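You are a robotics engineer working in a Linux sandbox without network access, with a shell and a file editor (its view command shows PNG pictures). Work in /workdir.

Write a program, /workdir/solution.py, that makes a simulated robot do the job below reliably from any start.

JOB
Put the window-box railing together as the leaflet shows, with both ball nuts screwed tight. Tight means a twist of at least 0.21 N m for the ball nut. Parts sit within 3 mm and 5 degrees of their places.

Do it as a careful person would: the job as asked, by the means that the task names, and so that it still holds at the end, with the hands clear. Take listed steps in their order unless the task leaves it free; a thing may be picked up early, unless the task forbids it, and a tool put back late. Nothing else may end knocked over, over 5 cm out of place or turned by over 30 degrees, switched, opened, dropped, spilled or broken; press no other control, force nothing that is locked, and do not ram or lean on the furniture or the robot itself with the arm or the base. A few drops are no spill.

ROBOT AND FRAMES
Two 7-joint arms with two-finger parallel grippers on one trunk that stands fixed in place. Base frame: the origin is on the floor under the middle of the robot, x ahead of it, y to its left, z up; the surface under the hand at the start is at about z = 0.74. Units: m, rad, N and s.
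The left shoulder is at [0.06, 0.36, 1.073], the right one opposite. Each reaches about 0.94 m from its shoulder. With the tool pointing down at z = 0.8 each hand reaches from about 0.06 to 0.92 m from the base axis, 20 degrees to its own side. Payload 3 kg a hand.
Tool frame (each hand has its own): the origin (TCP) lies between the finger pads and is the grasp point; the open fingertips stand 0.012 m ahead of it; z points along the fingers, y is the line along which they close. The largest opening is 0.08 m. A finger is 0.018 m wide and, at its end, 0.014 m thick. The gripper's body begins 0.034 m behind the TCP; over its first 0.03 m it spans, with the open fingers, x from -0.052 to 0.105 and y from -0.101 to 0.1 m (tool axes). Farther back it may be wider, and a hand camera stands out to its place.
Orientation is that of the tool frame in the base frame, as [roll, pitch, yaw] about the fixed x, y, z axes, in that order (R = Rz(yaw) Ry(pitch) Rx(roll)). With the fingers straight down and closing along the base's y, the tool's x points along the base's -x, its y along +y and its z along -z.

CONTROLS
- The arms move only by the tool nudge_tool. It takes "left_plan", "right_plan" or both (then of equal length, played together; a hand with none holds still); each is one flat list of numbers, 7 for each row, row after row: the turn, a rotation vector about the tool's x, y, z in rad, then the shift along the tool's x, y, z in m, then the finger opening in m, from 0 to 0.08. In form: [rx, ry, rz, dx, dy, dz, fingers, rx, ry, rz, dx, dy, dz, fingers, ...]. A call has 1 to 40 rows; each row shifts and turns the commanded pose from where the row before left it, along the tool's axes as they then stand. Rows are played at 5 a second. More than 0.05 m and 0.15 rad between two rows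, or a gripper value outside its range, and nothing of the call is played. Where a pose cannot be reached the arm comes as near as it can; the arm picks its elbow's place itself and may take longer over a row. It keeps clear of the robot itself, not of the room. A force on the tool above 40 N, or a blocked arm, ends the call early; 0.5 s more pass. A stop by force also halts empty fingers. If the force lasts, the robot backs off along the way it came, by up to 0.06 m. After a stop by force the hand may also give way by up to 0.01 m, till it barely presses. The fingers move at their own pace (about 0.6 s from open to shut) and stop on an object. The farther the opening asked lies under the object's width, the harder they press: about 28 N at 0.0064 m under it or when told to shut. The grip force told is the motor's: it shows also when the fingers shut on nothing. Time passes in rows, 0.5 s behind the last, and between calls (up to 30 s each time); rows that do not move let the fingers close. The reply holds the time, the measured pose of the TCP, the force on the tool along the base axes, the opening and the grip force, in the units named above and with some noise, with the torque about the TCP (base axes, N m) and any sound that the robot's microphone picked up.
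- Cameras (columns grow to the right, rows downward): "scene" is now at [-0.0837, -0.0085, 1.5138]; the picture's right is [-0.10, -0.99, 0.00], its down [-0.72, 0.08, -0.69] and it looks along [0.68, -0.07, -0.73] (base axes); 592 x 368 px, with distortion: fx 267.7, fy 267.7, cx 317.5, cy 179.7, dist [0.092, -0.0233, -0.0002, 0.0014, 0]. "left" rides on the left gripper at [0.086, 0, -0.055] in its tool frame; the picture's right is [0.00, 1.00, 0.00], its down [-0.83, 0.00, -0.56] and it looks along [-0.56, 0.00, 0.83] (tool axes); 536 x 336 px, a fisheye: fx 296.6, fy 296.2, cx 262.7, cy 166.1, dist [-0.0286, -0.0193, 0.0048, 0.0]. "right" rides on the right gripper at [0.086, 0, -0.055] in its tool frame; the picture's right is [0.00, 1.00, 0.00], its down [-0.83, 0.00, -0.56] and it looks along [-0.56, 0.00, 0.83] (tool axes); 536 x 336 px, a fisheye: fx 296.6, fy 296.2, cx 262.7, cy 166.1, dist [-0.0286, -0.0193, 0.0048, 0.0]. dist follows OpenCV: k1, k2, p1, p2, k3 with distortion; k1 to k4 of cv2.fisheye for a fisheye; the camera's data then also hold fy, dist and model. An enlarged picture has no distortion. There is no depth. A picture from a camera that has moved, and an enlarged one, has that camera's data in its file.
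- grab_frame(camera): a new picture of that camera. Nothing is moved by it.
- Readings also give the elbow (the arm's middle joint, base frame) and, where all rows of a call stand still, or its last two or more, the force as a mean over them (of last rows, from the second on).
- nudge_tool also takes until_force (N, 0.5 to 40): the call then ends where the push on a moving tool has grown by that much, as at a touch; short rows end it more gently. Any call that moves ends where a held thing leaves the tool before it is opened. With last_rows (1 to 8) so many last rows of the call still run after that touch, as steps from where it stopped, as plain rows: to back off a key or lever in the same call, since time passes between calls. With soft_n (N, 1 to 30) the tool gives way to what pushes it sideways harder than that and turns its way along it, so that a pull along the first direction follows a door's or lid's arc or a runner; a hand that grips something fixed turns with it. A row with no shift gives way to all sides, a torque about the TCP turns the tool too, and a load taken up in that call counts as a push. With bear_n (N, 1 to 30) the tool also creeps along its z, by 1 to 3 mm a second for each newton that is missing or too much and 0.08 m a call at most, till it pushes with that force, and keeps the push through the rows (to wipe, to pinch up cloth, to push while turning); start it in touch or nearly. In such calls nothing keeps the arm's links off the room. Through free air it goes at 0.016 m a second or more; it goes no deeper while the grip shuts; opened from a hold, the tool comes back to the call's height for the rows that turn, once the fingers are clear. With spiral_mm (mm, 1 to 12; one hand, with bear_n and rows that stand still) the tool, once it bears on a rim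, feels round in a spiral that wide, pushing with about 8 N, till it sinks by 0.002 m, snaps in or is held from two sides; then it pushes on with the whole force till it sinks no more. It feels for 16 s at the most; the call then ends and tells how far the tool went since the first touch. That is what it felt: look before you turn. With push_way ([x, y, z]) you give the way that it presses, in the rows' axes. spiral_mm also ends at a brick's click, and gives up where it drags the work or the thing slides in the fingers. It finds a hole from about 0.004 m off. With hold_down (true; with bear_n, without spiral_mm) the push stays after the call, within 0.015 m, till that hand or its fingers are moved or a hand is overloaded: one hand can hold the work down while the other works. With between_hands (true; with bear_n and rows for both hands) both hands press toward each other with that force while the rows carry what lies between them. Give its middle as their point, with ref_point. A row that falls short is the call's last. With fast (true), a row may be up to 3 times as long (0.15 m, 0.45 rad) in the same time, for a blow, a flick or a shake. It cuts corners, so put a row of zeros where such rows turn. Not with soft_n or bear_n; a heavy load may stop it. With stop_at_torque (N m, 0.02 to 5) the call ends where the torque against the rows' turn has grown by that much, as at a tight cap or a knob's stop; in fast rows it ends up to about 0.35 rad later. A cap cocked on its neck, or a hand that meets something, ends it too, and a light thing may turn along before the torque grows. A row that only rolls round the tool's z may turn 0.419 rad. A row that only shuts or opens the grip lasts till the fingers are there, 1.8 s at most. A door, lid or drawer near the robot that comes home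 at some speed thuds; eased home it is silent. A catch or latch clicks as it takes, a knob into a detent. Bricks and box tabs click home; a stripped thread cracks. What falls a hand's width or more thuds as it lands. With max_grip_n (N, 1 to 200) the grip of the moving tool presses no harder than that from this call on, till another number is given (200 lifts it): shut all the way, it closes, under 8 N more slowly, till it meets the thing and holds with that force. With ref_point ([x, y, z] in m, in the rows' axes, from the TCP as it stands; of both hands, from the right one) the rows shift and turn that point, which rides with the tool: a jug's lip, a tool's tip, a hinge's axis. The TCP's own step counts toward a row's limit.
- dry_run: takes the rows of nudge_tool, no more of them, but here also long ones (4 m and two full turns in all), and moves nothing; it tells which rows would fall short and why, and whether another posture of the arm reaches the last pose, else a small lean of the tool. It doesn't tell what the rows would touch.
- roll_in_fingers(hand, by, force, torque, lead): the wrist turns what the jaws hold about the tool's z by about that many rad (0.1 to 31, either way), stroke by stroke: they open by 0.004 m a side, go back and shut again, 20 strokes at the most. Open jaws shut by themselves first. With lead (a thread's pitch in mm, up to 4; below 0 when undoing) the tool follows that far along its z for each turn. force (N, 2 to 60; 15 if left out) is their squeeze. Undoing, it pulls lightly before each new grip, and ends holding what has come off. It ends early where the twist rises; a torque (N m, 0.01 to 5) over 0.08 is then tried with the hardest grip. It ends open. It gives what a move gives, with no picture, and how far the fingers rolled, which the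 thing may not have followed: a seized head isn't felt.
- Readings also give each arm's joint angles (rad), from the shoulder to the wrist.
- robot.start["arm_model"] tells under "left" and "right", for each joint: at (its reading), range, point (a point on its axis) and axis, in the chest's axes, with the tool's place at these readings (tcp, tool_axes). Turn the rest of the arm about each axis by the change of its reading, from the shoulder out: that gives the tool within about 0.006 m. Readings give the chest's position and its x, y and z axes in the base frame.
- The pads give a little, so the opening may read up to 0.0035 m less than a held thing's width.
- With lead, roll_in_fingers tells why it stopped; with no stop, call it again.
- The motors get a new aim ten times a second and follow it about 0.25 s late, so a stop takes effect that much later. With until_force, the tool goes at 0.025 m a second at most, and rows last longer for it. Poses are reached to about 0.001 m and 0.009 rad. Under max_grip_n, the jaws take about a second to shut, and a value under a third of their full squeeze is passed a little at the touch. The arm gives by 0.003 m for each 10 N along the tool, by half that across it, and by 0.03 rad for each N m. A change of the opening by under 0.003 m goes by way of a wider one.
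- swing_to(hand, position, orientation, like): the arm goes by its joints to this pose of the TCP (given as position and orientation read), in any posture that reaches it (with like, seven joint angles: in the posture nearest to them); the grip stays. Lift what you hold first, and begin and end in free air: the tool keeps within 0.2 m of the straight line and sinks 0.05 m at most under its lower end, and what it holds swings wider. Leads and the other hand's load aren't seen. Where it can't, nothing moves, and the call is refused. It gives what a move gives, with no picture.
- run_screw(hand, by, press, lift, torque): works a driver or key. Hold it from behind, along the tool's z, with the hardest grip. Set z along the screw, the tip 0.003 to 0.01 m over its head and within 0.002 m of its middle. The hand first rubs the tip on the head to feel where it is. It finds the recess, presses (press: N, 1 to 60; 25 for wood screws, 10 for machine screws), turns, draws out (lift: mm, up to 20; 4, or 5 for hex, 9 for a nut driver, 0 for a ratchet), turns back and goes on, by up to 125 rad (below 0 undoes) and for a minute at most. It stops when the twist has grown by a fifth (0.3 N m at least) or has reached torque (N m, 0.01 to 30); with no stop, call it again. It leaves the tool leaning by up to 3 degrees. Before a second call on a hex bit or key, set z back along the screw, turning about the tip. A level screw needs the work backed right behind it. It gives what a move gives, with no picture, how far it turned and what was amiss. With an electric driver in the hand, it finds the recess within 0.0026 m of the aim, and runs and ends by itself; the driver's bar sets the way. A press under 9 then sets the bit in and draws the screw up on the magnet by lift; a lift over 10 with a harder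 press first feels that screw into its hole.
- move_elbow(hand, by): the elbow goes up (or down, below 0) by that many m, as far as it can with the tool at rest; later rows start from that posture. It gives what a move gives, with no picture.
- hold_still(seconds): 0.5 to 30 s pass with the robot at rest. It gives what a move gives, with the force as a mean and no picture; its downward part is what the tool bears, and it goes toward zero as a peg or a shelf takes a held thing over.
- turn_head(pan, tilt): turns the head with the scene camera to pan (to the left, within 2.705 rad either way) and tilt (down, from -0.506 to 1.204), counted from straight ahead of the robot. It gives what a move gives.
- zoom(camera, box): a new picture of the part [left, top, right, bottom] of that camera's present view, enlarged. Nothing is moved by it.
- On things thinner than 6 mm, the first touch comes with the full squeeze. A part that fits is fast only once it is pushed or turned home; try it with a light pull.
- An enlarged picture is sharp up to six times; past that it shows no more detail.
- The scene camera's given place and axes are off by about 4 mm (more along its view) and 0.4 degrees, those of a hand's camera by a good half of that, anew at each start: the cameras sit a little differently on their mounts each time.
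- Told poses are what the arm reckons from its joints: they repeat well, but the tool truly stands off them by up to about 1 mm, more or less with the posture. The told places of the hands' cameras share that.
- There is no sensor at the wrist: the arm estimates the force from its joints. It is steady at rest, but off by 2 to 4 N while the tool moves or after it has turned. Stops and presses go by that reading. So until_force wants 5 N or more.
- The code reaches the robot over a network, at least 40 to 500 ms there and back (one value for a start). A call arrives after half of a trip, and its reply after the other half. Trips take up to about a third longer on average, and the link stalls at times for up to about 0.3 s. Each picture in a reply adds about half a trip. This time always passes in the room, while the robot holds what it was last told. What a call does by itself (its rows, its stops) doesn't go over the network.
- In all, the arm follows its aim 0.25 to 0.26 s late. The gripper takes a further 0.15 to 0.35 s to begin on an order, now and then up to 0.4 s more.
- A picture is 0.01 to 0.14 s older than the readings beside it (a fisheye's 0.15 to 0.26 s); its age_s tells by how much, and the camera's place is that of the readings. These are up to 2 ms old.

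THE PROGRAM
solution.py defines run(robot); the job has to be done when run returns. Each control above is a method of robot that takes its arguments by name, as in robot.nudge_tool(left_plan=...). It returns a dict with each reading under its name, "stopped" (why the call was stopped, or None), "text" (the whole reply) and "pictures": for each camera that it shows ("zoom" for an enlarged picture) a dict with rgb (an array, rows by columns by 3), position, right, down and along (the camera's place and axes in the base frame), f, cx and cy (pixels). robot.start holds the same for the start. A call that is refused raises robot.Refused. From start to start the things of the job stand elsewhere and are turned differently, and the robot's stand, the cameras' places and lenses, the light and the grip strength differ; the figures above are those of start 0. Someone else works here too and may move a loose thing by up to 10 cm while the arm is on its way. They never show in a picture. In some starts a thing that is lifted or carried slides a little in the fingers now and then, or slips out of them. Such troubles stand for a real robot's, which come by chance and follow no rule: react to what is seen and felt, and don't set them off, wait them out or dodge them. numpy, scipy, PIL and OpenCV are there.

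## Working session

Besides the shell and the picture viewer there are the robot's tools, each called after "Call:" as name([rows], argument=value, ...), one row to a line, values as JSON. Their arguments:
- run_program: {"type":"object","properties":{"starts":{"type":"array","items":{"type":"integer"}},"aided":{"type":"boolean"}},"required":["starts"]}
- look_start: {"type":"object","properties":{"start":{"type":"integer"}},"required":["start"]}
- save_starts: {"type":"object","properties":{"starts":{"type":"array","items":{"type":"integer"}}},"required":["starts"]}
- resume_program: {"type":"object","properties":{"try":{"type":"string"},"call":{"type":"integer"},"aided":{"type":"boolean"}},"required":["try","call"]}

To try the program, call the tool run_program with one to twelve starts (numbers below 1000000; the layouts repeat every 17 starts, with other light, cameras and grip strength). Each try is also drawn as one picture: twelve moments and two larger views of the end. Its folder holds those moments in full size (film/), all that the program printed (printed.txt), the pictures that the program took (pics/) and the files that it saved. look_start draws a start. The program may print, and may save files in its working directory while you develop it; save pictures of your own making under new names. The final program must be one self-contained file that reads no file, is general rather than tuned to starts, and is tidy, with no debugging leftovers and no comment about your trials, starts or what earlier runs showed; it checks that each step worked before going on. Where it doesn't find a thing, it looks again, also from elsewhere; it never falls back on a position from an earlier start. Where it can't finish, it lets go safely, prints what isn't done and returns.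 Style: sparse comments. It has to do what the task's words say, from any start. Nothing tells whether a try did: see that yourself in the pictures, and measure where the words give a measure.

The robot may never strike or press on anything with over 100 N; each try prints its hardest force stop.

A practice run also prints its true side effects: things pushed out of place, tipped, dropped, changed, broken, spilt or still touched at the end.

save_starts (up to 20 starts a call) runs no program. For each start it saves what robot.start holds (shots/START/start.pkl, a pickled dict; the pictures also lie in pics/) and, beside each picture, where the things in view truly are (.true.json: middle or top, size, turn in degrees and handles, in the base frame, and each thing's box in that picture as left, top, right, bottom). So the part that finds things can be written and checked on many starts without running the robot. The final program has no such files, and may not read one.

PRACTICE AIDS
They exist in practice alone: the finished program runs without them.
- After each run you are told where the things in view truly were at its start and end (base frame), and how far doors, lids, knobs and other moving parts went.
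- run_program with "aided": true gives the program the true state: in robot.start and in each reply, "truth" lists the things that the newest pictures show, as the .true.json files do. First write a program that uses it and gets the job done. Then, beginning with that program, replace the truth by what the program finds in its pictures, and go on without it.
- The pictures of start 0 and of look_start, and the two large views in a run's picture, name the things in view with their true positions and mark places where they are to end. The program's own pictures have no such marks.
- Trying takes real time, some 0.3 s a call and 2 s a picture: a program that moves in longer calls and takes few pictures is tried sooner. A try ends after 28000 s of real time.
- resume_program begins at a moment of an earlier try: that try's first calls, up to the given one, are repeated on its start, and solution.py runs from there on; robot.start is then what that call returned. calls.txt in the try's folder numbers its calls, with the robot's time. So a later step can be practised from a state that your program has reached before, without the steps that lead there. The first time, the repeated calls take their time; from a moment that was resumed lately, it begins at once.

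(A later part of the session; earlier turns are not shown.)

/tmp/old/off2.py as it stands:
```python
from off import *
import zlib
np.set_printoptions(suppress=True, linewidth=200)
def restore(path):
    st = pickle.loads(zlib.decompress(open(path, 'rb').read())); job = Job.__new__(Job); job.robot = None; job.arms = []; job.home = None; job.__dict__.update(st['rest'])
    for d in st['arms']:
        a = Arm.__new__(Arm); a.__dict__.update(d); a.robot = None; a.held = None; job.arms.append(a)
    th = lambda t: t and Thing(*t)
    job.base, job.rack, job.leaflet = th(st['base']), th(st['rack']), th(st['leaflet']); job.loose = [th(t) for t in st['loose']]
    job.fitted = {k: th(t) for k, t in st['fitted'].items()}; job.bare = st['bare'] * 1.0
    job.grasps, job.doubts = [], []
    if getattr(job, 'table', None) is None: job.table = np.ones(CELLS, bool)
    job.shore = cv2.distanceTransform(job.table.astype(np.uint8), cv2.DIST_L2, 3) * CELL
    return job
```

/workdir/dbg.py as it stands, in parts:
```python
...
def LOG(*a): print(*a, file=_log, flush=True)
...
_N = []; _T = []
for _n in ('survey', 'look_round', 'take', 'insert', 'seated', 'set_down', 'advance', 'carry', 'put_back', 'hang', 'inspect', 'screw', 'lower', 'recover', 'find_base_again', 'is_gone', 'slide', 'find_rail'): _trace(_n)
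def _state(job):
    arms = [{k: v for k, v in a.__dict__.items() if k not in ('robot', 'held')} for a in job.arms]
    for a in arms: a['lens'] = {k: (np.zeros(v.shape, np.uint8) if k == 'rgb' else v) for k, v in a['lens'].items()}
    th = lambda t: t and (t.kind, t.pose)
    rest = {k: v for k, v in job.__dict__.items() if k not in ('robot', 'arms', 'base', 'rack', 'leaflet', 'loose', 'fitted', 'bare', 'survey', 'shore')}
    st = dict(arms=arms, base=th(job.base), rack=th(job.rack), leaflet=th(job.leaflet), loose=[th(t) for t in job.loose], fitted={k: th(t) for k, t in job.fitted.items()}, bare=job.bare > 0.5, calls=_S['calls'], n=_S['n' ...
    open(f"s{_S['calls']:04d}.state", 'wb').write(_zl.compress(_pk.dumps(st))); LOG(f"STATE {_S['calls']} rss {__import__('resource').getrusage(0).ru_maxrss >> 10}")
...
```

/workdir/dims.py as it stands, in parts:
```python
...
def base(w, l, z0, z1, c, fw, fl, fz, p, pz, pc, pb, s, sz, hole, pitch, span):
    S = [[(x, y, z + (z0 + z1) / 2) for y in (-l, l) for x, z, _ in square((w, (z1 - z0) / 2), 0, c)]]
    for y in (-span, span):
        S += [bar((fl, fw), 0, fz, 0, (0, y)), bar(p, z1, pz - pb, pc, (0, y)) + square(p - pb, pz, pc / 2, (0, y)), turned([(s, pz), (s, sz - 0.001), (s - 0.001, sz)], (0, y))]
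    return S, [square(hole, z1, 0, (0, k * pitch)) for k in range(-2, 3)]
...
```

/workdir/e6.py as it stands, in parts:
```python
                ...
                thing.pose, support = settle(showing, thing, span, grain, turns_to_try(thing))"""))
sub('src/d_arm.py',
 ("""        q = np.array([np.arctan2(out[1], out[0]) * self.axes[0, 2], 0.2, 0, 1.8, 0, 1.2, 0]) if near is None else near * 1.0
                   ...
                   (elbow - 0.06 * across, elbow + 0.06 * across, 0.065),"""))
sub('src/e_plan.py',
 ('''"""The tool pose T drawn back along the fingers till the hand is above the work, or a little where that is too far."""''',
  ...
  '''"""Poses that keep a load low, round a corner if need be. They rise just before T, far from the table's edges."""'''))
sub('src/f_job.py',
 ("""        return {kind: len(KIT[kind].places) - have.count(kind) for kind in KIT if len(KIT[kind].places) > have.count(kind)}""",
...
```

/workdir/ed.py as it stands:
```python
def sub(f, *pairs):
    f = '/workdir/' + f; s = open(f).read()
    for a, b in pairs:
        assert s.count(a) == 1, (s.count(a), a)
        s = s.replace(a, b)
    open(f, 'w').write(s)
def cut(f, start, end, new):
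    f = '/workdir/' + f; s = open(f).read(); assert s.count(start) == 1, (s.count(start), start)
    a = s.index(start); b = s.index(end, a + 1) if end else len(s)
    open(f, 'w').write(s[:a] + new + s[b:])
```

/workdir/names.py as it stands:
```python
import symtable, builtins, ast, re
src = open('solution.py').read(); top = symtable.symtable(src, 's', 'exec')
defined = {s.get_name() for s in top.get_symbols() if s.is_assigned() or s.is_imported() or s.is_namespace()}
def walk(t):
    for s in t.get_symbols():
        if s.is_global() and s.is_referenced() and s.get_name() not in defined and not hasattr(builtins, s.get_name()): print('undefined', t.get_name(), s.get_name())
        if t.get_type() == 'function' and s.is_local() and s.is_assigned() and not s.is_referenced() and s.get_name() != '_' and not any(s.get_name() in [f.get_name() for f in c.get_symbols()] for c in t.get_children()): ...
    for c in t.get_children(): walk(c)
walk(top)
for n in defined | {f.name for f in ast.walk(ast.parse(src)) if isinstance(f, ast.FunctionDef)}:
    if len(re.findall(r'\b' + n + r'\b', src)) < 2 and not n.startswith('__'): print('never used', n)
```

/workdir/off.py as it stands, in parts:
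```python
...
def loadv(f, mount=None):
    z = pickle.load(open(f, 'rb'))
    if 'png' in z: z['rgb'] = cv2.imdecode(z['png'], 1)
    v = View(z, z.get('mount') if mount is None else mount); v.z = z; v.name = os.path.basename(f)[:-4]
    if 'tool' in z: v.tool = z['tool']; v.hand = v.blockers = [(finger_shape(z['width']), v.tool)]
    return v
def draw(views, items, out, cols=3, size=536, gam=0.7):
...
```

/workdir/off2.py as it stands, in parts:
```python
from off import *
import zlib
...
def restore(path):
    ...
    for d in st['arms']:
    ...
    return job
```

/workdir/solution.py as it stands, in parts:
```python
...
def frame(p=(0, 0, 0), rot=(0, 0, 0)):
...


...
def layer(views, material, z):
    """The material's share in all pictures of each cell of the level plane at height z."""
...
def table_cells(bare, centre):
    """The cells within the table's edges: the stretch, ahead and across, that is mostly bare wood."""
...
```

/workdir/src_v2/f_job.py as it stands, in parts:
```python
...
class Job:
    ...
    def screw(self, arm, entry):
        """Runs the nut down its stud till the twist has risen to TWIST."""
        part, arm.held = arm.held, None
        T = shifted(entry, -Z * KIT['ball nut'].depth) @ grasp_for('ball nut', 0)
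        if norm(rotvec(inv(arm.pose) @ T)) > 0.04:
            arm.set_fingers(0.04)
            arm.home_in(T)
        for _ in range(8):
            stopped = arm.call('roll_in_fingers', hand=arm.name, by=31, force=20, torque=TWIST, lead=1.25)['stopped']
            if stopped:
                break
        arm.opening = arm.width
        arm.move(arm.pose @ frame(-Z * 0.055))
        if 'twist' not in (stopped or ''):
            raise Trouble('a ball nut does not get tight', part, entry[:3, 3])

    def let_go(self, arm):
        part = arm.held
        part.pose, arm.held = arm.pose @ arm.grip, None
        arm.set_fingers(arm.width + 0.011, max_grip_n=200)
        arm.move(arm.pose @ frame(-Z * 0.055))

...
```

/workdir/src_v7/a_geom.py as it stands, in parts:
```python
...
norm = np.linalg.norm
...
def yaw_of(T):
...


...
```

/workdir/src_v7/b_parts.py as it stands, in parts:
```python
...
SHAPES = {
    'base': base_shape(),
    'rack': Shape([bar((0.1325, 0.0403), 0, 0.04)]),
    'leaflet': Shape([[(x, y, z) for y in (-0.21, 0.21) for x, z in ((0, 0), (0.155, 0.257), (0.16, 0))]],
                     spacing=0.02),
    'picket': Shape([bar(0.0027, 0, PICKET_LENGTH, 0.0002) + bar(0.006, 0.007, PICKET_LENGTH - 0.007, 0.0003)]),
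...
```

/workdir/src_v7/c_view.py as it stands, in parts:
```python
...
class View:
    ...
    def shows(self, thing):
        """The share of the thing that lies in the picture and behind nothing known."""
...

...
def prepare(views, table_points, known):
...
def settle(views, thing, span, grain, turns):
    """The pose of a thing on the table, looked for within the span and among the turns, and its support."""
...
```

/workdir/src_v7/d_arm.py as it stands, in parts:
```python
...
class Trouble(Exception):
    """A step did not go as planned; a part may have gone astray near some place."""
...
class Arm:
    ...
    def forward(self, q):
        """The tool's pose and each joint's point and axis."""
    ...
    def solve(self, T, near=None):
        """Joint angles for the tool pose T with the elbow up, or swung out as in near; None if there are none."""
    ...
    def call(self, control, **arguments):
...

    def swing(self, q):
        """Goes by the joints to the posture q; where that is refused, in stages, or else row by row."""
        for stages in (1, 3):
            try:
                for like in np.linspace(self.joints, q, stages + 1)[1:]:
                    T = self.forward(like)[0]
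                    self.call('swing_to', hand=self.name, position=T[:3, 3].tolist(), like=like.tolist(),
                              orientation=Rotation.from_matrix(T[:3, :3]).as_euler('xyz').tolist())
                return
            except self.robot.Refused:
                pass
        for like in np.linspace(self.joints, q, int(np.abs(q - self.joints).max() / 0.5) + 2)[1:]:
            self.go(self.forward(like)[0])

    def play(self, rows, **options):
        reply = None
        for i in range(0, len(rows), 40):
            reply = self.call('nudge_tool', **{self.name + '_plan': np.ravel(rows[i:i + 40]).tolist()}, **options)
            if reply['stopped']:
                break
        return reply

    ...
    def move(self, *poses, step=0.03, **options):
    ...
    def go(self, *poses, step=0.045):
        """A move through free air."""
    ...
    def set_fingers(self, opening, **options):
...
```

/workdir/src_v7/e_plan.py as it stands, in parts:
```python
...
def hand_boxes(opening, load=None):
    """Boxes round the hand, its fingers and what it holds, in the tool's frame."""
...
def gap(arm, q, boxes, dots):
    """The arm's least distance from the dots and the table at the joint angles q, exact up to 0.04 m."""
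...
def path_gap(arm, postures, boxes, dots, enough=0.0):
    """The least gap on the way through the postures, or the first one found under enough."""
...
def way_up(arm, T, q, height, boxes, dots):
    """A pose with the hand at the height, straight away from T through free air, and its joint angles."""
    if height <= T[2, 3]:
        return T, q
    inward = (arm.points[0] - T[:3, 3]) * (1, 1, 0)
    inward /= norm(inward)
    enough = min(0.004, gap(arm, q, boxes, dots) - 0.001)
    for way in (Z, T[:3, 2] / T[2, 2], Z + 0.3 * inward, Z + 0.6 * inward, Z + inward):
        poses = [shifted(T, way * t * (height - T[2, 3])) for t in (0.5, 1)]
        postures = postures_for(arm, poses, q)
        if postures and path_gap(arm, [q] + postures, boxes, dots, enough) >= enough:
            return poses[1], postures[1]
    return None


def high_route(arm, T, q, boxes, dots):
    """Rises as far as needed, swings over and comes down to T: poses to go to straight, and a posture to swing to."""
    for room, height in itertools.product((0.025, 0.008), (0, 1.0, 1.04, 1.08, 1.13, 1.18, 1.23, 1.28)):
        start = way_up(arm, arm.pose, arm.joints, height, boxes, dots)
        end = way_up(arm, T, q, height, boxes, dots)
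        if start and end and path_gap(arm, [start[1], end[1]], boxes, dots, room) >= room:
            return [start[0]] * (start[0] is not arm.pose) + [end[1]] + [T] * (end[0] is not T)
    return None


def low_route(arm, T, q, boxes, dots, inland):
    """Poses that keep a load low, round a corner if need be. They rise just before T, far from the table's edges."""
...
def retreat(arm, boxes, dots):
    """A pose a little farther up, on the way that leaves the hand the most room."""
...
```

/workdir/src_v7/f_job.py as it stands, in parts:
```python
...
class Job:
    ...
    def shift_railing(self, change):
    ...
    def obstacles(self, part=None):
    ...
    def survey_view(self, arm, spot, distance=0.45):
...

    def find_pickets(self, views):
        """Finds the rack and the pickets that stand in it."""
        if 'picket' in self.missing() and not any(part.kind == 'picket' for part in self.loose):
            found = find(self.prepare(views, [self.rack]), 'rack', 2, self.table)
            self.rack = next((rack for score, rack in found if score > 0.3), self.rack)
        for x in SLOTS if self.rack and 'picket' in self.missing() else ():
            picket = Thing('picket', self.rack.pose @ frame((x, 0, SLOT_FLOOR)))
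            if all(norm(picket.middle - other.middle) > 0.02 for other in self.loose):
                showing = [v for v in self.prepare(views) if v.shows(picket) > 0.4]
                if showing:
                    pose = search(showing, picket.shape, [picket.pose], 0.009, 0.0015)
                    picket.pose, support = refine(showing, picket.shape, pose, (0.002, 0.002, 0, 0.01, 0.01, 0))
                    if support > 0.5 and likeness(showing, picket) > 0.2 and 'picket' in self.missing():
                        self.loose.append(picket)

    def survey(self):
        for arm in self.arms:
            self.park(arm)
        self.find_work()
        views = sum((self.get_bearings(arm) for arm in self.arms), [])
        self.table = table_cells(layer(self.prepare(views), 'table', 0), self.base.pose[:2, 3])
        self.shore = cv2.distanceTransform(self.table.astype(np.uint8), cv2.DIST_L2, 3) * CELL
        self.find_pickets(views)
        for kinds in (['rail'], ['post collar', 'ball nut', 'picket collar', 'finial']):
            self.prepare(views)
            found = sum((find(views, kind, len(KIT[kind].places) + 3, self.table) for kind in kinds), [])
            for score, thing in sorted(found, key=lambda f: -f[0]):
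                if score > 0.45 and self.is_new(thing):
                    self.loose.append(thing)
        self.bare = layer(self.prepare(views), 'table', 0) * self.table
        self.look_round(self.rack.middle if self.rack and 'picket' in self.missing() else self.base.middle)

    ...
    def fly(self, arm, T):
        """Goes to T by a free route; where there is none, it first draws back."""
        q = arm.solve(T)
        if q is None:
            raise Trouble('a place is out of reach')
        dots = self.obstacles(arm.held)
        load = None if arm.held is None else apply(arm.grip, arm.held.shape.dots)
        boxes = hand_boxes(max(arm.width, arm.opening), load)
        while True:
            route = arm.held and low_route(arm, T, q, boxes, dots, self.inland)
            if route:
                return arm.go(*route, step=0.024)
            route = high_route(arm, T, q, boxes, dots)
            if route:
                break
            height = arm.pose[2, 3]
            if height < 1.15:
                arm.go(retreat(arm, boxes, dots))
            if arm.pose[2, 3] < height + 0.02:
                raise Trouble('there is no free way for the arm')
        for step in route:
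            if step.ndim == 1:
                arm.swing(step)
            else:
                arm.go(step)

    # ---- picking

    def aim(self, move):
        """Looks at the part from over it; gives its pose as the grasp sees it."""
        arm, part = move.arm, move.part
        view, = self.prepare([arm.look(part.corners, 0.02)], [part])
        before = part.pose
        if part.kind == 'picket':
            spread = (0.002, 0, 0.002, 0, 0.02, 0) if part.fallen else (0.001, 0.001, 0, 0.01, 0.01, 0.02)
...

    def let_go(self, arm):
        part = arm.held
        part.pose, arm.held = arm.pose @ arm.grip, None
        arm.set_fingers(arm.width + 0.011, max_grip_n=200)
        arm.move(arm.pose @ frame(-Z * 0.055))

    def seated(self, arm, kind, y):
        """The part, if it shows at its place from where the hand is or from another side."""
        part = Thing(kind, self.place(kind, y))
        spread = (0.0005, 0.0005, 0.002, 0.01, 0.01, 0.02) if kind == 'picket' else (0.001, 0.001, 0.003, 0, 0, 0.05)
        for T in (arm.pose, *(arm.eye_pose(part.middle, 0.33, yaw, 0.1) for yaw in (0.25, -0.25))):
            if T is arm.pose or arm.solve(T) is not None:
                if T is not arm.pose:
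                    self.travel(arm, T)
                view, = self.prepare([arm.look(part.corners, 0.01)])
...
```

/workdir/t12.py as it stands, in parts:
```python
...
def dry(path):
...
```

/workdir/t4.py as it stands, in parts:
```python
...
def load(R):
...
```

View /workdir/m.png

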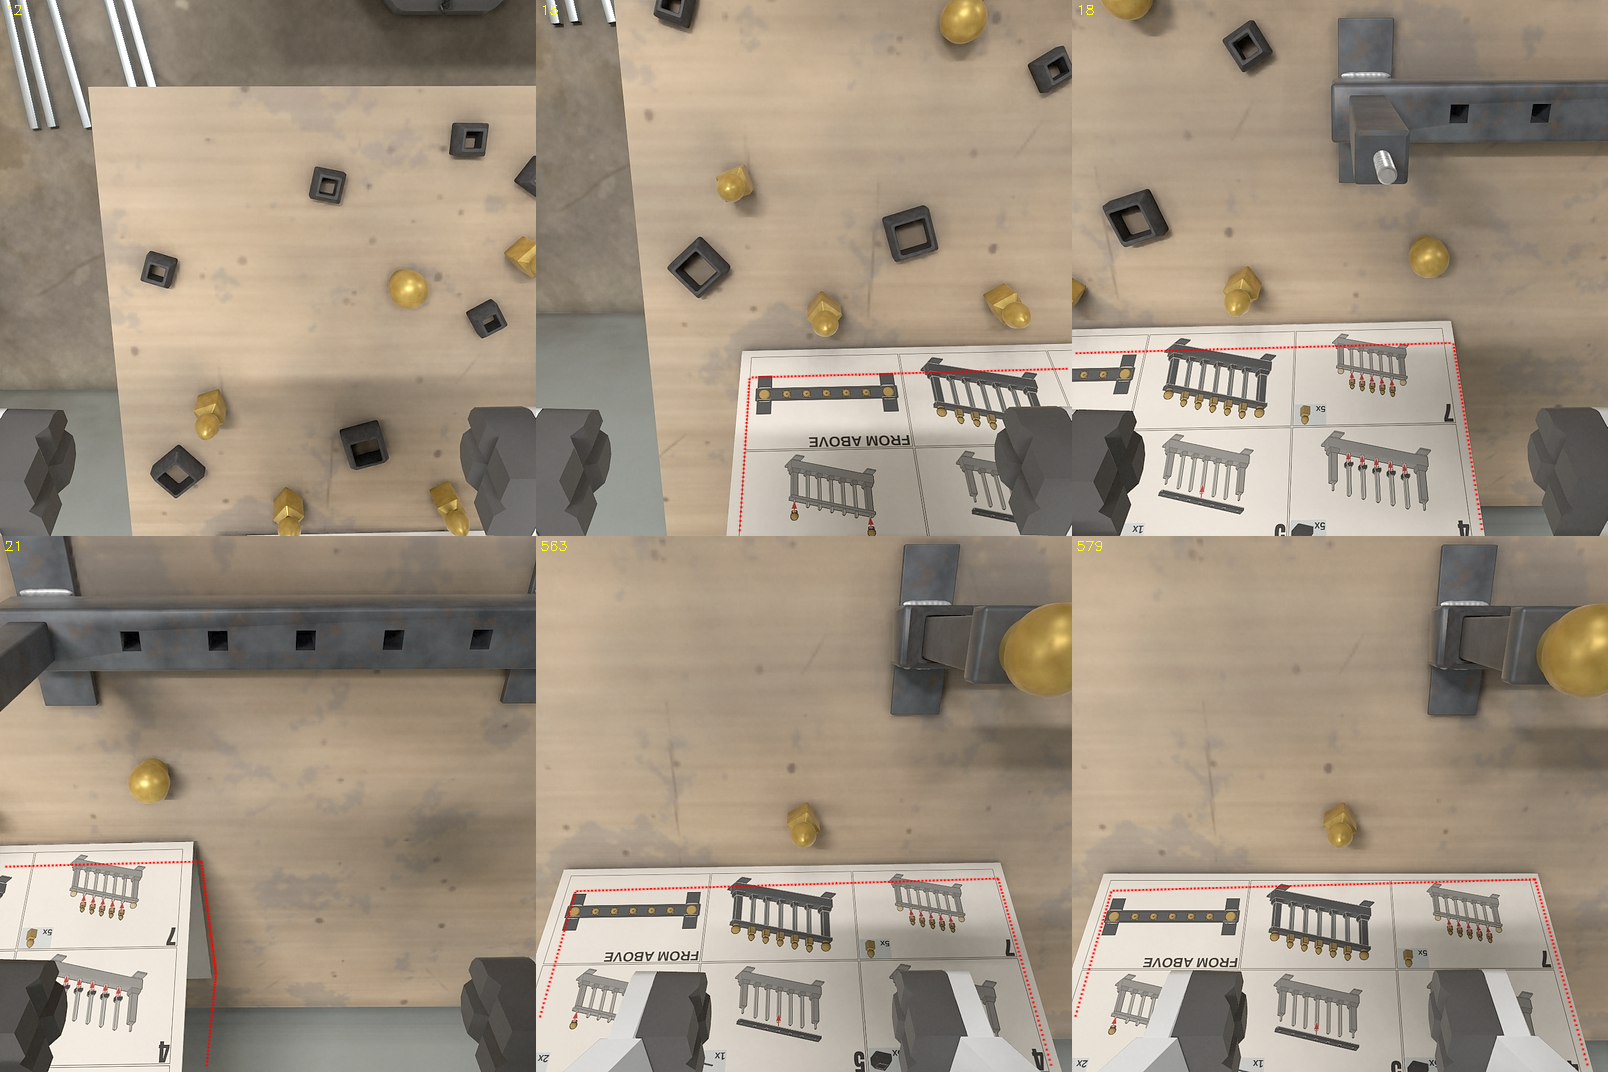

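```bash
cd /workdir && cat > t40.py <<'EOF'
from off2 import *
out, items = [], []
for r in sorted(glob.glob('runs/031_*') + glob.glob('runs/028_*')):
    st = sorted(glob.glob(r + '/s*.state'))[0]; job = restore(st); M = {a.name: a.mount for a in job.arms}
    views = []
    for f in sorted(glob.glob(r + '/v0[0-2]*survey_view.pkl'))[:9]:
        z = pickle.load(open(f, 'rb')); views.append(loadv(f, M[z['hand']]))
    job.prepare(views, [job.leaflet] + job.loose); t = time.time()
    showing = [v for v in views if v.shows(job.leaflet) > 0.15]
    if not showing: print(r, 'none'); continue
    pose, s = settle(showing, job.leaflet, 0.039, 0.003, (-0.04, -0.02, 0, 0.02, 0.04))
    print(r[5:], len(showing), job.leaflet.pose[:2, 3].round(3), 'd', ((pose - job.leaflet.pose)[:2, 3] * 1000).round(), np.degrees(yaw_of(pose) - yaw_of(job.leaflet.pose)).round(1), 's', round(s, 2), 'rel base', (pose - job.base.pose)[:2, 3].round(3), np.degrees(yaw_of(pose)).round(1), round(time.time() - t, 1), flush=True)
    v = max(showing, key=lambda v: v.shows(job.leaflet)); v.name = r[9:]; out.append(v); items.append([(SHAPES['leaflet'], pose)])
    v.fields = {}; v.materials = None
draw(out, lambda k: items[k], 'm.png', 5, 320)
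EOF
python3 t40.py
```

```text
028_start34 3 [ 0.902 -0.272] d [ 1. 10.] -0.0 s 0.71 rel base [ 0.213 -0.312] 0.2 0.1
028_start35 2 [ 0.925 -0.424] d [-29.  19.] 0.8 s 0.83 rel base [ 0.207 -0.356] 2.6 0.1
028_start36 2 [ 0.827 -0.433] d [-28.  31.] -0.2 s 0.85 rel base [ 0.209 -0.352] 1.9 0.1
028_start37 2 [ 0.801 -0.326] d [ 2. -8.] 0.5 s 0.84 rel base [ 0.213 -0.334] -0.6 0.1
028_start39 2 [ 0.91  -0.278] d [10.  4.] 0.8 s 0.8 rel base [ 0.23  -0.274] 1.1 0.1
028_start41 2 [ 0.828 -0.316] d [-16.  10.] 0.9 s 0.84 rel base [ 0.222 -0.307] 0.8 0.1
028_start44 3 [ 0.832 -0.219] d [-9. -1.] 1.6 s 0.63 rel base [ 0.183 -0.22 ] 13.0 0.1
028_start47 2 [ 0.833 -0.398] d [-20.  16.] 1.2 s 0.87 rel base [ 0.222 -0.331] 2.9 0.1
028_start48 3 [ 0.814 -0.196] d [-13.  -2.] -0.2 s 0.68 rel base [ 0.21  -0.198] 2.7 0.1
028_start49 3 [ 0.948 -0.312] d [-33.   8.] 3.3 s 0.81 rel base [ 0.224 -0.304] 0.7 0.1
031_start38 3 [ 0.844 -0.196] d [-7. -5.] 0.8 s 0.73 rel base [ 0.2   -0.301] 1.1 0.1
031_start40 2 [ 0.825 -0.277] d [-3.  6.] 0.9 s 0.87 rel base [ 0.231 -0.322] -0.4 0.1
031_start42 2 [ 0.859 -0.435] d [-7.  9.] 3.3 s 0.37 rel base [ 0.212 -0.325] -0.5 0.1
031_start43 3 [ 0.853 -0.261] d [-8.  8.] 0.6 s 0.85 rel base [ 0.206 -0.252] 4.4 0.1
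031_start45 3 [ 0.815 -0.191] d [-12.  10.] 0.3 s 0.89 rel base [ 0.212 -0.182] 0.6 0.1
031_start46 3 [ 0.923 -0.384] d [-13.  19.] 4.7 s 0.81 rel base [ 0.22  -0.315] 3.0 0.1
031_start50 3 [ 0.802 -0.165] d [6. 4.] 0.6 s 0.79 rel base [ 0.218 -0.261] -1.0 0.1
031_start51 3 [ 0.938 -0.276] d [-35.  14.] 0.3 s 0.71 rel base [ 0.212 -0.312] 0.4 0.1
031_start52 2 [ 0.93  -0.423] d [-34.  22.] -0.5 s 0.85 rel base [ 0.205 -0.353] 2.7 0.1
031_start53 2 [ 0.818 -0.413] d [-19.  12.] 0.7 s 0.86 rel base [ 0.209 -0.352] 1.9 0.1
```

View /workdir/m.png

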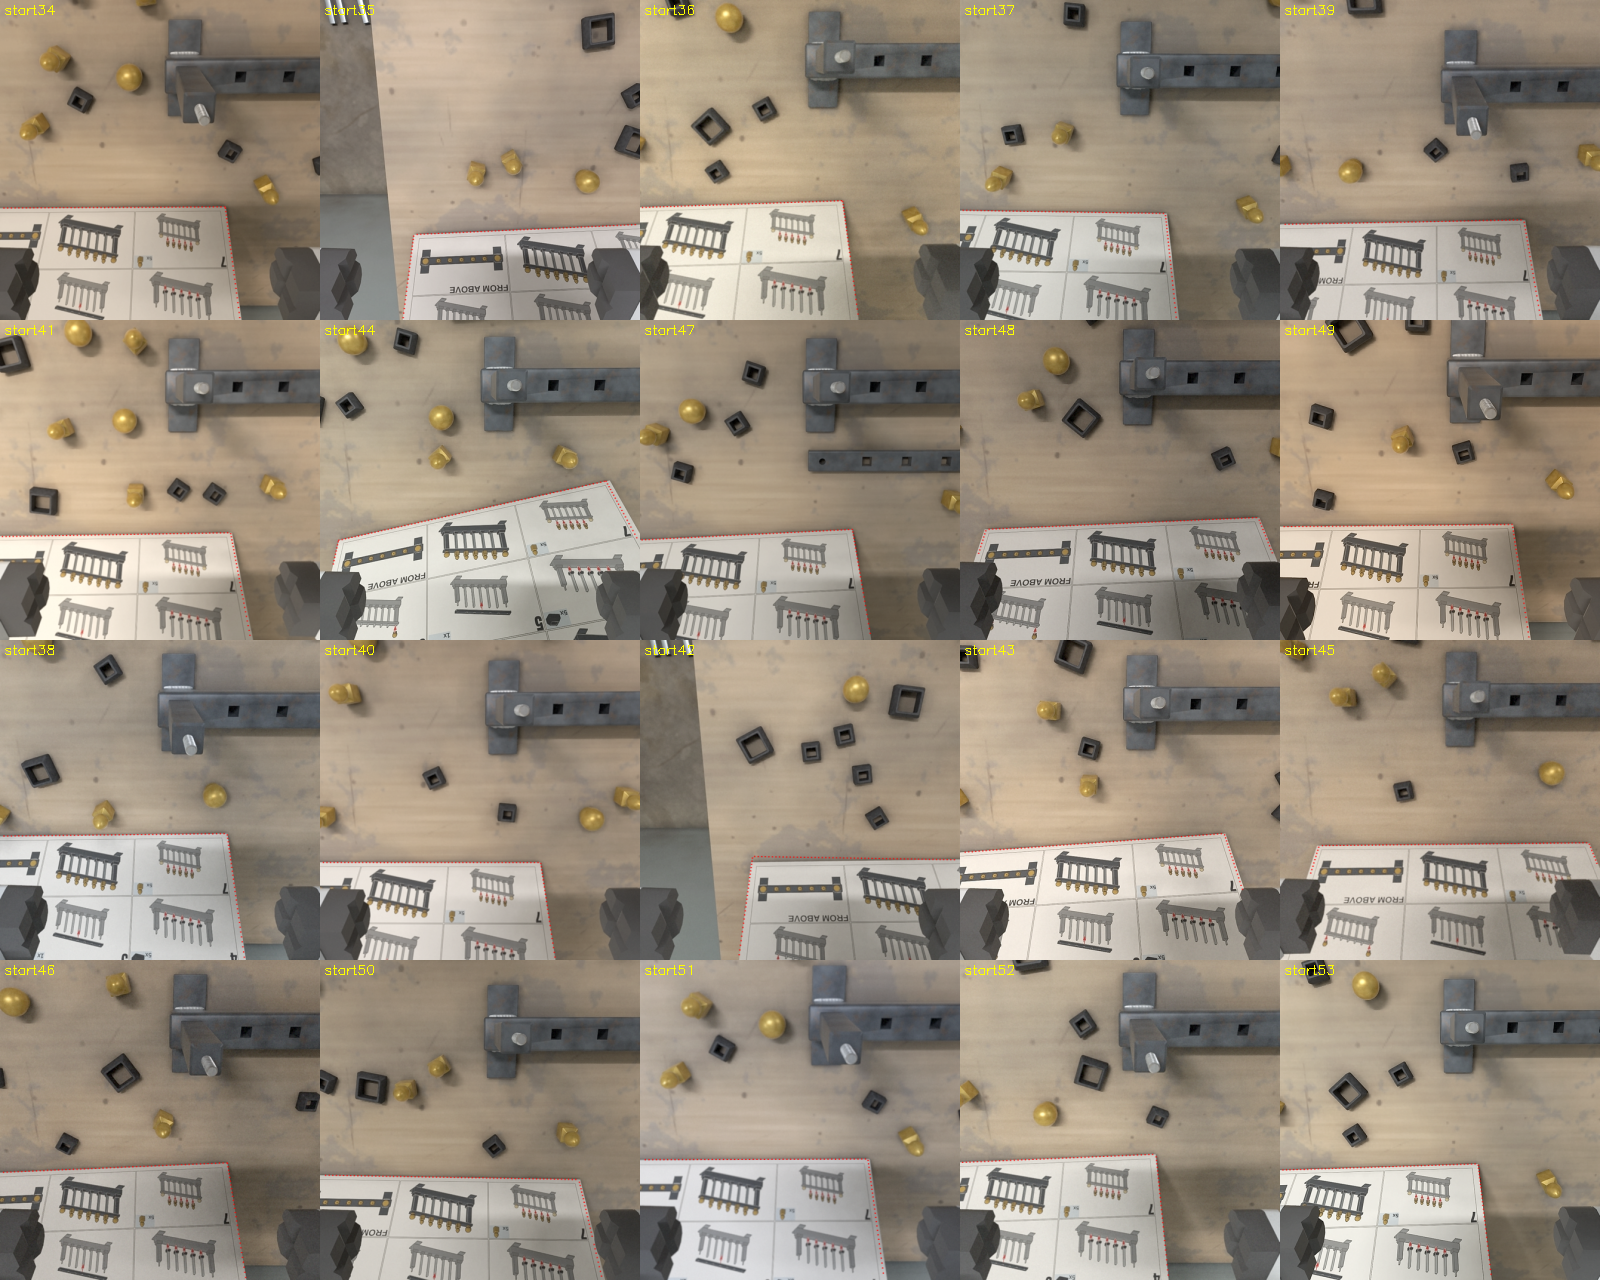

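```bash
cd /workdir && cat > e7.py <<'EOF'
from ed import sub, cut
cut('src/d_arm.py', "    def swing(self, q):", "    def play(self", '''    def stages(self, a, b):
        """Postures on the way from a to b, so close that between them the tool keeps near the straight line.

        Where it would not, swing_to takes a detour of its own that is blind to the work."""
        P = np.array([self.forward(q)[0][:3, 3] for q in np.linspace(a, b, 9)])
        if norm(P - np.linspace(P[0], P[-1], 9), axis=1).max() < 0.1 and P[:, 2].min() > P[::8, 2].min() - 0.025:
            return [b]
        return self.stages(a, (a + b) / 2) + self.stages((a + b) / 2, b)

    def swing(self, q):
        """Goes by the joints to the posture q; where that is refused, row by row."""
        for like in self.stages(self.joints, q):
            T = self.forward(like)[0]
            try:
                stopped = self.call('swing_to', hand=self.name, position=T[:3, 3].tolist(), like=like.tolist(),
                                    orientation=Rotation.from_matrix(T[:3, :3]).as_euler('xyz').tolist())['stopped']
            except self.robot.Refused:
                way = np.linspace(self.joints, like, int(np.abs(like - self.joints).max() / 0.5) + 2)[1:]
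                stopped = self.move(*(self.forward(posture)[0] for posture in way))
            if stopped:
                raise Trouble('the arm was stopped on its way')

''')
sub('src/e_plan.py', ("    if height <= T[2, 3]:\n", "    if height <= T[2, 3] + 0.003:\n"),
 ('''    """Rises as far as needed, swings over and comes down to T: poses to go to straight, and a posture to swing to."""''',
  '''    """Rises as far as needed, swings over and comes down to T: the poses before and after the swing, and its posture."""'''),
 ("""            return [start[0]] * (start[0] is not arm.pose) + [end[1]] + [T] * (end[0] is not T)""",
  """            return start[0], *end"""))
cut('src/f_job.py', "        while True:\n            route = arm.held", "    # ---- picking", '''        for _ in range(8):
            route = arm.held and low_route(arm, T, q, boxes, dots, self.inland)
            if route:
                return arm.go(*route, step=0.024)
            start, end, posture = high_route(arm, T, q, boxes, dots) or (None,) * 3
            if start is arm.pose:
                arm.swing(posture)
                return end is T or arm.go(T)
            if start is None and arm.pose[2, 3] > 1.15:
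                break
            arm.go(retreat(arm, boxes, dots) if start is None else start)
        raise Trouble('there is no free way for the arm')

''')
EOF
python3 e7.py; grep -n "def fly" -A26 src/f_job.py; grep -h "swing" -A1 runs/03[15]*/log.txt runs/028*/log.txt | grep -c STOPPED;  grep -h " swing" runs/03[15]*/log.txt runs/028*/log.txt runs/027*/log.txt | grep -v "\] $" | cut -c1-300 | head
```

```text
218:    def fly(self, arm, T):
219-        """Goes to T by a free route; where there is none, it first draws back."""
220-        q = arm.solve(T)
221-        if q is None:
222-            raise Trouble('a place is out of reach')
223-        dots = self.obstacles(arm.held)
224-        load = None if arm.held is None else apply(arm.grip, arm.held.shape.dots)
225-        boxes = hand_boxes(max(arm.width, arm.opening), load)
226-        for _ in range(8):
227-            route = arm.held and low_route(arm, T, q, boxes, dots, self.inland)
228-            if route:
229-                return arm.go(*route, step=0.024)
230-            start, end, posture = high_route(arm, T, q, boxes, dots) or (None,) * 3
231-            if start is arm.pose:
232-                arm.swing(posture)
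233-                return end is T or arm.go(T)
234-            if start is None and arm.pose[2, 3] > 1.15:
235-                break
236-            arm.go(retreat(arm, boxes, dots) if start is None else start)
237-        raise Trouble('there is no free way for the arm')
238-
239-    # ---- picking
240-
241-    def aim(self, move):
242-        """Looks at the part from over it; gives its pose as the grasp sees it."""
243-        arm, part = move.arm, move.part
244-        view, = self.prepare([arm.look(part.corners, 0.02)], [part])
2
  #579 swing_to REFUSED it found no way there; nothing moved
  #420 swing_to REFUSED it found no way there; nothing moved
  #421 swing_to REFUSED it found no way there; nothing moved
  #431 swing_to REFUSED it found no way there; nothing moved
  #602 1484.7 swing r   p[0.4989, -0.1598, 0.8413] w0.0 F[-0.6, 0.8, -0.7] M[0.04, -0.11, -0.17] q[0.0, 2.5, -0.0, 0.4, -1.1] ['stopped (right hand): the held thing left the tool; the commanded pose is now the measured one']
  #308 swing_to REFUSED it found no way there; nothing moved
  #336 swing_to REFUSED it found no way there; nothing moved
  #357 swing_to REFUSED it found no way there; nothing moved
  #360 swing_to REFUSED it found no way there; nothing moved
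  #380 swing_to REFUSED it found no way there; nothing moved
```

```bash
cd /workdir && cat > e8.py <<'EOF'
from ed import sub, cut
sub('src/d_arm.py', ("max() < 0.1 and P[:, 2].min() > P[::8, 2].min() - 0.025", "max() < 0.14 and P[:, 2].min() > P[::8, 2].min() - 0.03"))
sub('src/e_plan.py', ('''    """Rises as far as needed, swings over and comes down to T: the poses before and after the swing, and its posture."""''',
 '''    """Rises as far as needed, swings over and comes down to T: the swing's first and last pose, and the last posture."""'''.replace("the swing's first and last pose, and the last posture", "the swing's first pose, last pose and posture")))
cut('src/f_job.py', "            start, end, posture = high_route", "        raise Trouble('there is no free way", '''            start, end, posture = high_route(arm, T, q, boxes, dots) or (None, None, None)
            if start is arm.pose:
                arm.swing(posture)
                if end is not T:
                    arm.go(T)
                return
            if start is None and arm.pose[2, 3] > 1.15:
                break
            arm.go(retreat(arm, boxes, dots) if start is None else start)
''')
sub('src/f_job.py',
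 ('''        """Goes to T by a free route; where there is none, it first draws back."""''',
  '''        """Goes to T by a free route. After rising or drawing back it plans anew, since the elbow may have wandered."""'''),
 ("""    def let_go(self, arm):
        part = arm.held
        part.pose, arm.held = arm.pose @ arm.grip, None
        arm.set_fingers(arm.width + 0.011, max_grip_n=200)
        arm.move(arm.pose @ frame(-Z * 0.055))
""", '''    def let_go(self, arm):
        """Opens the fingers a little and draws them back as far as there is room."""
        part = arm.held
        part.pose, arm.held = arm.pose @ arm.grip, None
        arm.set_fingers(arm.width + 0.011, max_grip_n=200)
        boxes, dots = hand_boxes(arm.opening), self.obstacles(part)
        enough = min(0.004, gap(arm, arm.joints, boxes, dots) - 0.001)
        for back in (0.055, 0.04, 0.025):
            T = arm.pose @ frame(-Z * back)
            q = arm.solve(T, arm.joints)
            if q is None or path_gap(arm, [arm.joints, q], boxes, dots, enough) >= enough:
                arm.move(T)
                return
'''),
 ("""    def find_pickets(self, views):""", '''    def measure_leaflet(self, views):
        """The hands' pictures tell its place far better than the head's."""
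        showing = [v for v in views if self.leaflet and v.shows(self.leaflet) > 0.1]
        if showing:
            pose, support = settle(showing, self.leaflet, 0.054, 0.003, np.arange(-0.12, 0.121, 0.015))
            if support > 0.4:
                self.leaflet.pose = pose

    def find_pickets(self, views):'''),
 ("""        self.table = table_cells(layer(self.prepare(views), 'table', 0), self.base.pose[:2, 3])
""", """        self.measure_leaflet(self.prepare(views, [self.leaflet]))
        self.table = table_cells(layer(self.prepare(views), 'table', 0), self.base.pose[:2, 3])
"""))
sub('dbg.py', ("def _state(job):", """_let_go = Job.let_go
def _dbg_let_go(self, arm):
    T, kind = arm.pose, arm.held.kind; _let_go(self, arm); d = norm((arm.pose - T)[:3, 3])
    if d < 0.048: LOG('SHORT BACK', round(d, 3)); _N.append(f"#{_S['calls']}:back {d:.3f} {kind};")
Job.let_go = _dbg_let_go
def _state(job):"""))
EOF
python3 e8.py; python3 mk.py final; python3 names.py | grep -v unused; awk 'length > 120' solution.py
cat > t41.py <<'EOF'
from off2 import *
L = {}
for r in sorted(glob.glob('runs/031_*') + glob.glob('runs/028_*') + glob.glob('runs/027_*')):
    st = sorted(glob.glob(r + '/s*.state'))[0]; job = restore(st); M = {a.name: a.mount for a in job.arms}
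    views = []
    for f in sorted(glob.glob(r + '/v0[0-2]*.pkl'))[:19]:
        if 'survey' in f:
            z = pickle.load(open(f, 'rb')); views.append(loadv(f, M[z['hand']]))
    views = views[:9]; job.loose = []; job.rack = None; t = time.time(); old = job.leaflet.pose
    job.measure_leaflet(job.prepare(views, [job.leaflet])); pose = L[r] = job.leaflet.pose
    print(int(r.split('start')[1]) % 17, r[5:], 'd', ((pose - old)[:2, 3] * 1000).round(), 'rel base', (pose - job.base.pose)[:2, 3].round(3), np.degrees(yaw_of(pose)).round(1), round(time.time() - t, 1), flush=True)
pickle.dump(L, open('leaflets.pkl', 'wb'))
EOF
python3 t41.py | sort -n
```

```text
0 028_start34 d [ 1. 10.] rel base [ 0.213 -0.312] 0.2 0.5
0 031_start51 d [-35.  14.] rel base [ 0.212 -0.312] 0.4 0.5
1 027_start18 d [-4.  2.] rel base [ 0.206 -0.354] 2.6 0.5
1 028_start35 d [-29.  20.] rel base [ 0.207 -0.355] 2.6 0.5
1 031_start52 d [-34.  22.] rel base [ 0.205 -0.353] 2.7 0.5
2 027_start19 d [-2. -4.] rel base [ 0.208 -0.352] 1.9 0.5
2 028_start36 d [-28.  31.] rel base [ 0.209 -0.352] 1.9 0.4
2 031_start53 d [-19.  11.] rel base [ 0.209 -0.353] 1.9 0.5
3 027_start20 d [1. 5.] rel base [ 0.213 -0.334] -0.5 0.5
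3 028_start37 d [ 2. -6.] rel base [ 0.213 -0.332] -0.6 0.5
4 031_start38 d [-7. -5.] rel base [ 0.2   -0.301] 1.1 0.5
5 027_start22 d [-8. -1.] rel base [ 0.23  -0.273] 0.8 0.5
5 028_start39 d [9. 4.] rel base [ 0.229 -0.274] 0.9 0.6
6 027_start23 d [ 3. -1.] rel base [ 0.23  -0.322] -0.5 0.5
6 031_start40 d [-3.  4.] rel base [ 0.231 -0.324] -0.5 0.5
7 027_start24 d [0. 2.] rel base [ 0.222 -0.306] 0.8 0.5
7 028_start41 d [-16.  10.] rel base [ 0.222 -0.307] 0.8 0.5
8 027_start25 d [-11.  18.] rel base [ 0.212 -0.326] 1.2 0.5
8 031_start42 d [-5.  7.] rel base [ 0.215 -0.327] 1.4 0.5
9 031_start43 d [-8.  8.] rel base [ 0.206 -0.252] 4.4 0.6
10 027_start27 d [10.  1.] rel base [ 0.183 -0.216] 13.1 0.6
10 028_start44 d [-10.   2.] rel base [ 0.183 -0.217] 13.1 0.6
11 027_start28 d [1. 0.] rel base [ 0.212 -0.181] 0.6 0.5
11 031_start45 d [-12.  10.] rel base [ 0.212 -0.182] 0.6 0.5
12 031_start46 d [-13.  19.] rel base [ 0.22  -0.315] 3.1 0.5
13 027_start30 d [8. 3.] rel base [ 0.223 -0.332] 2.9 0.5
13 028_start47 d [-20.  15.] rel base [ 0.222 -0.333] 2.9 0.5
14 027_start31 d [-6.  3.] rel base [ 0.213 -0.197] 2.7 0.6
14 028_start48 d [-13.  -2.] rel base [ 0.21  -0.198] 2.7 0.6
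15 027_start32 d [17. -3.] rel base [ 0.224 -0.305] 0.5 0.5
15 028_start49 d [-33.   8.] rel base [ 0.224 -0.304] 0.7 0.5
16 031_start50 d [6. 4.] rel base [ 0.218 -0.261] -1.0 0.5
```

```bash
cd /workdir && cat > t42.py <<'EOF'
import t12, off2
from off2 import *
L = pickle.load(open('leaflets.pkl', 'rb'))
def rest(path):
    job = off2.restore(path); job.leaflet.pose = L[path.rsplit('/', 1)[0]]
    def slide(arm, way): print('   SLIDE', way); job.shift_railing(frame(way))
    job.slide = slide
    return job
t12.restore = rest
for n in sys.argv[1:]:
    t12.dry(sorted(glob.glob(f'runs/031_start{n}/s*.state') or glob.glob(f'runs/028_start{n}/s*.state'))[0])
EOF
export OMP_NUM_THREADS=1 OPENBLAS_NUM_THREADS=1; (python3 t42.py 51 52 53 37 38 39 40 41 42 > o1.txt 2>&1 &); python3 t42.py 43 44 45 46 47 48 49 50 > o2.txt 2>&1; sleep 60; wc -l o1.txt o2.txt
```

```text
Still running in the background as job /tmp/bash_jobs.1000/92fc4c8e8f48 (pid 16564).
```

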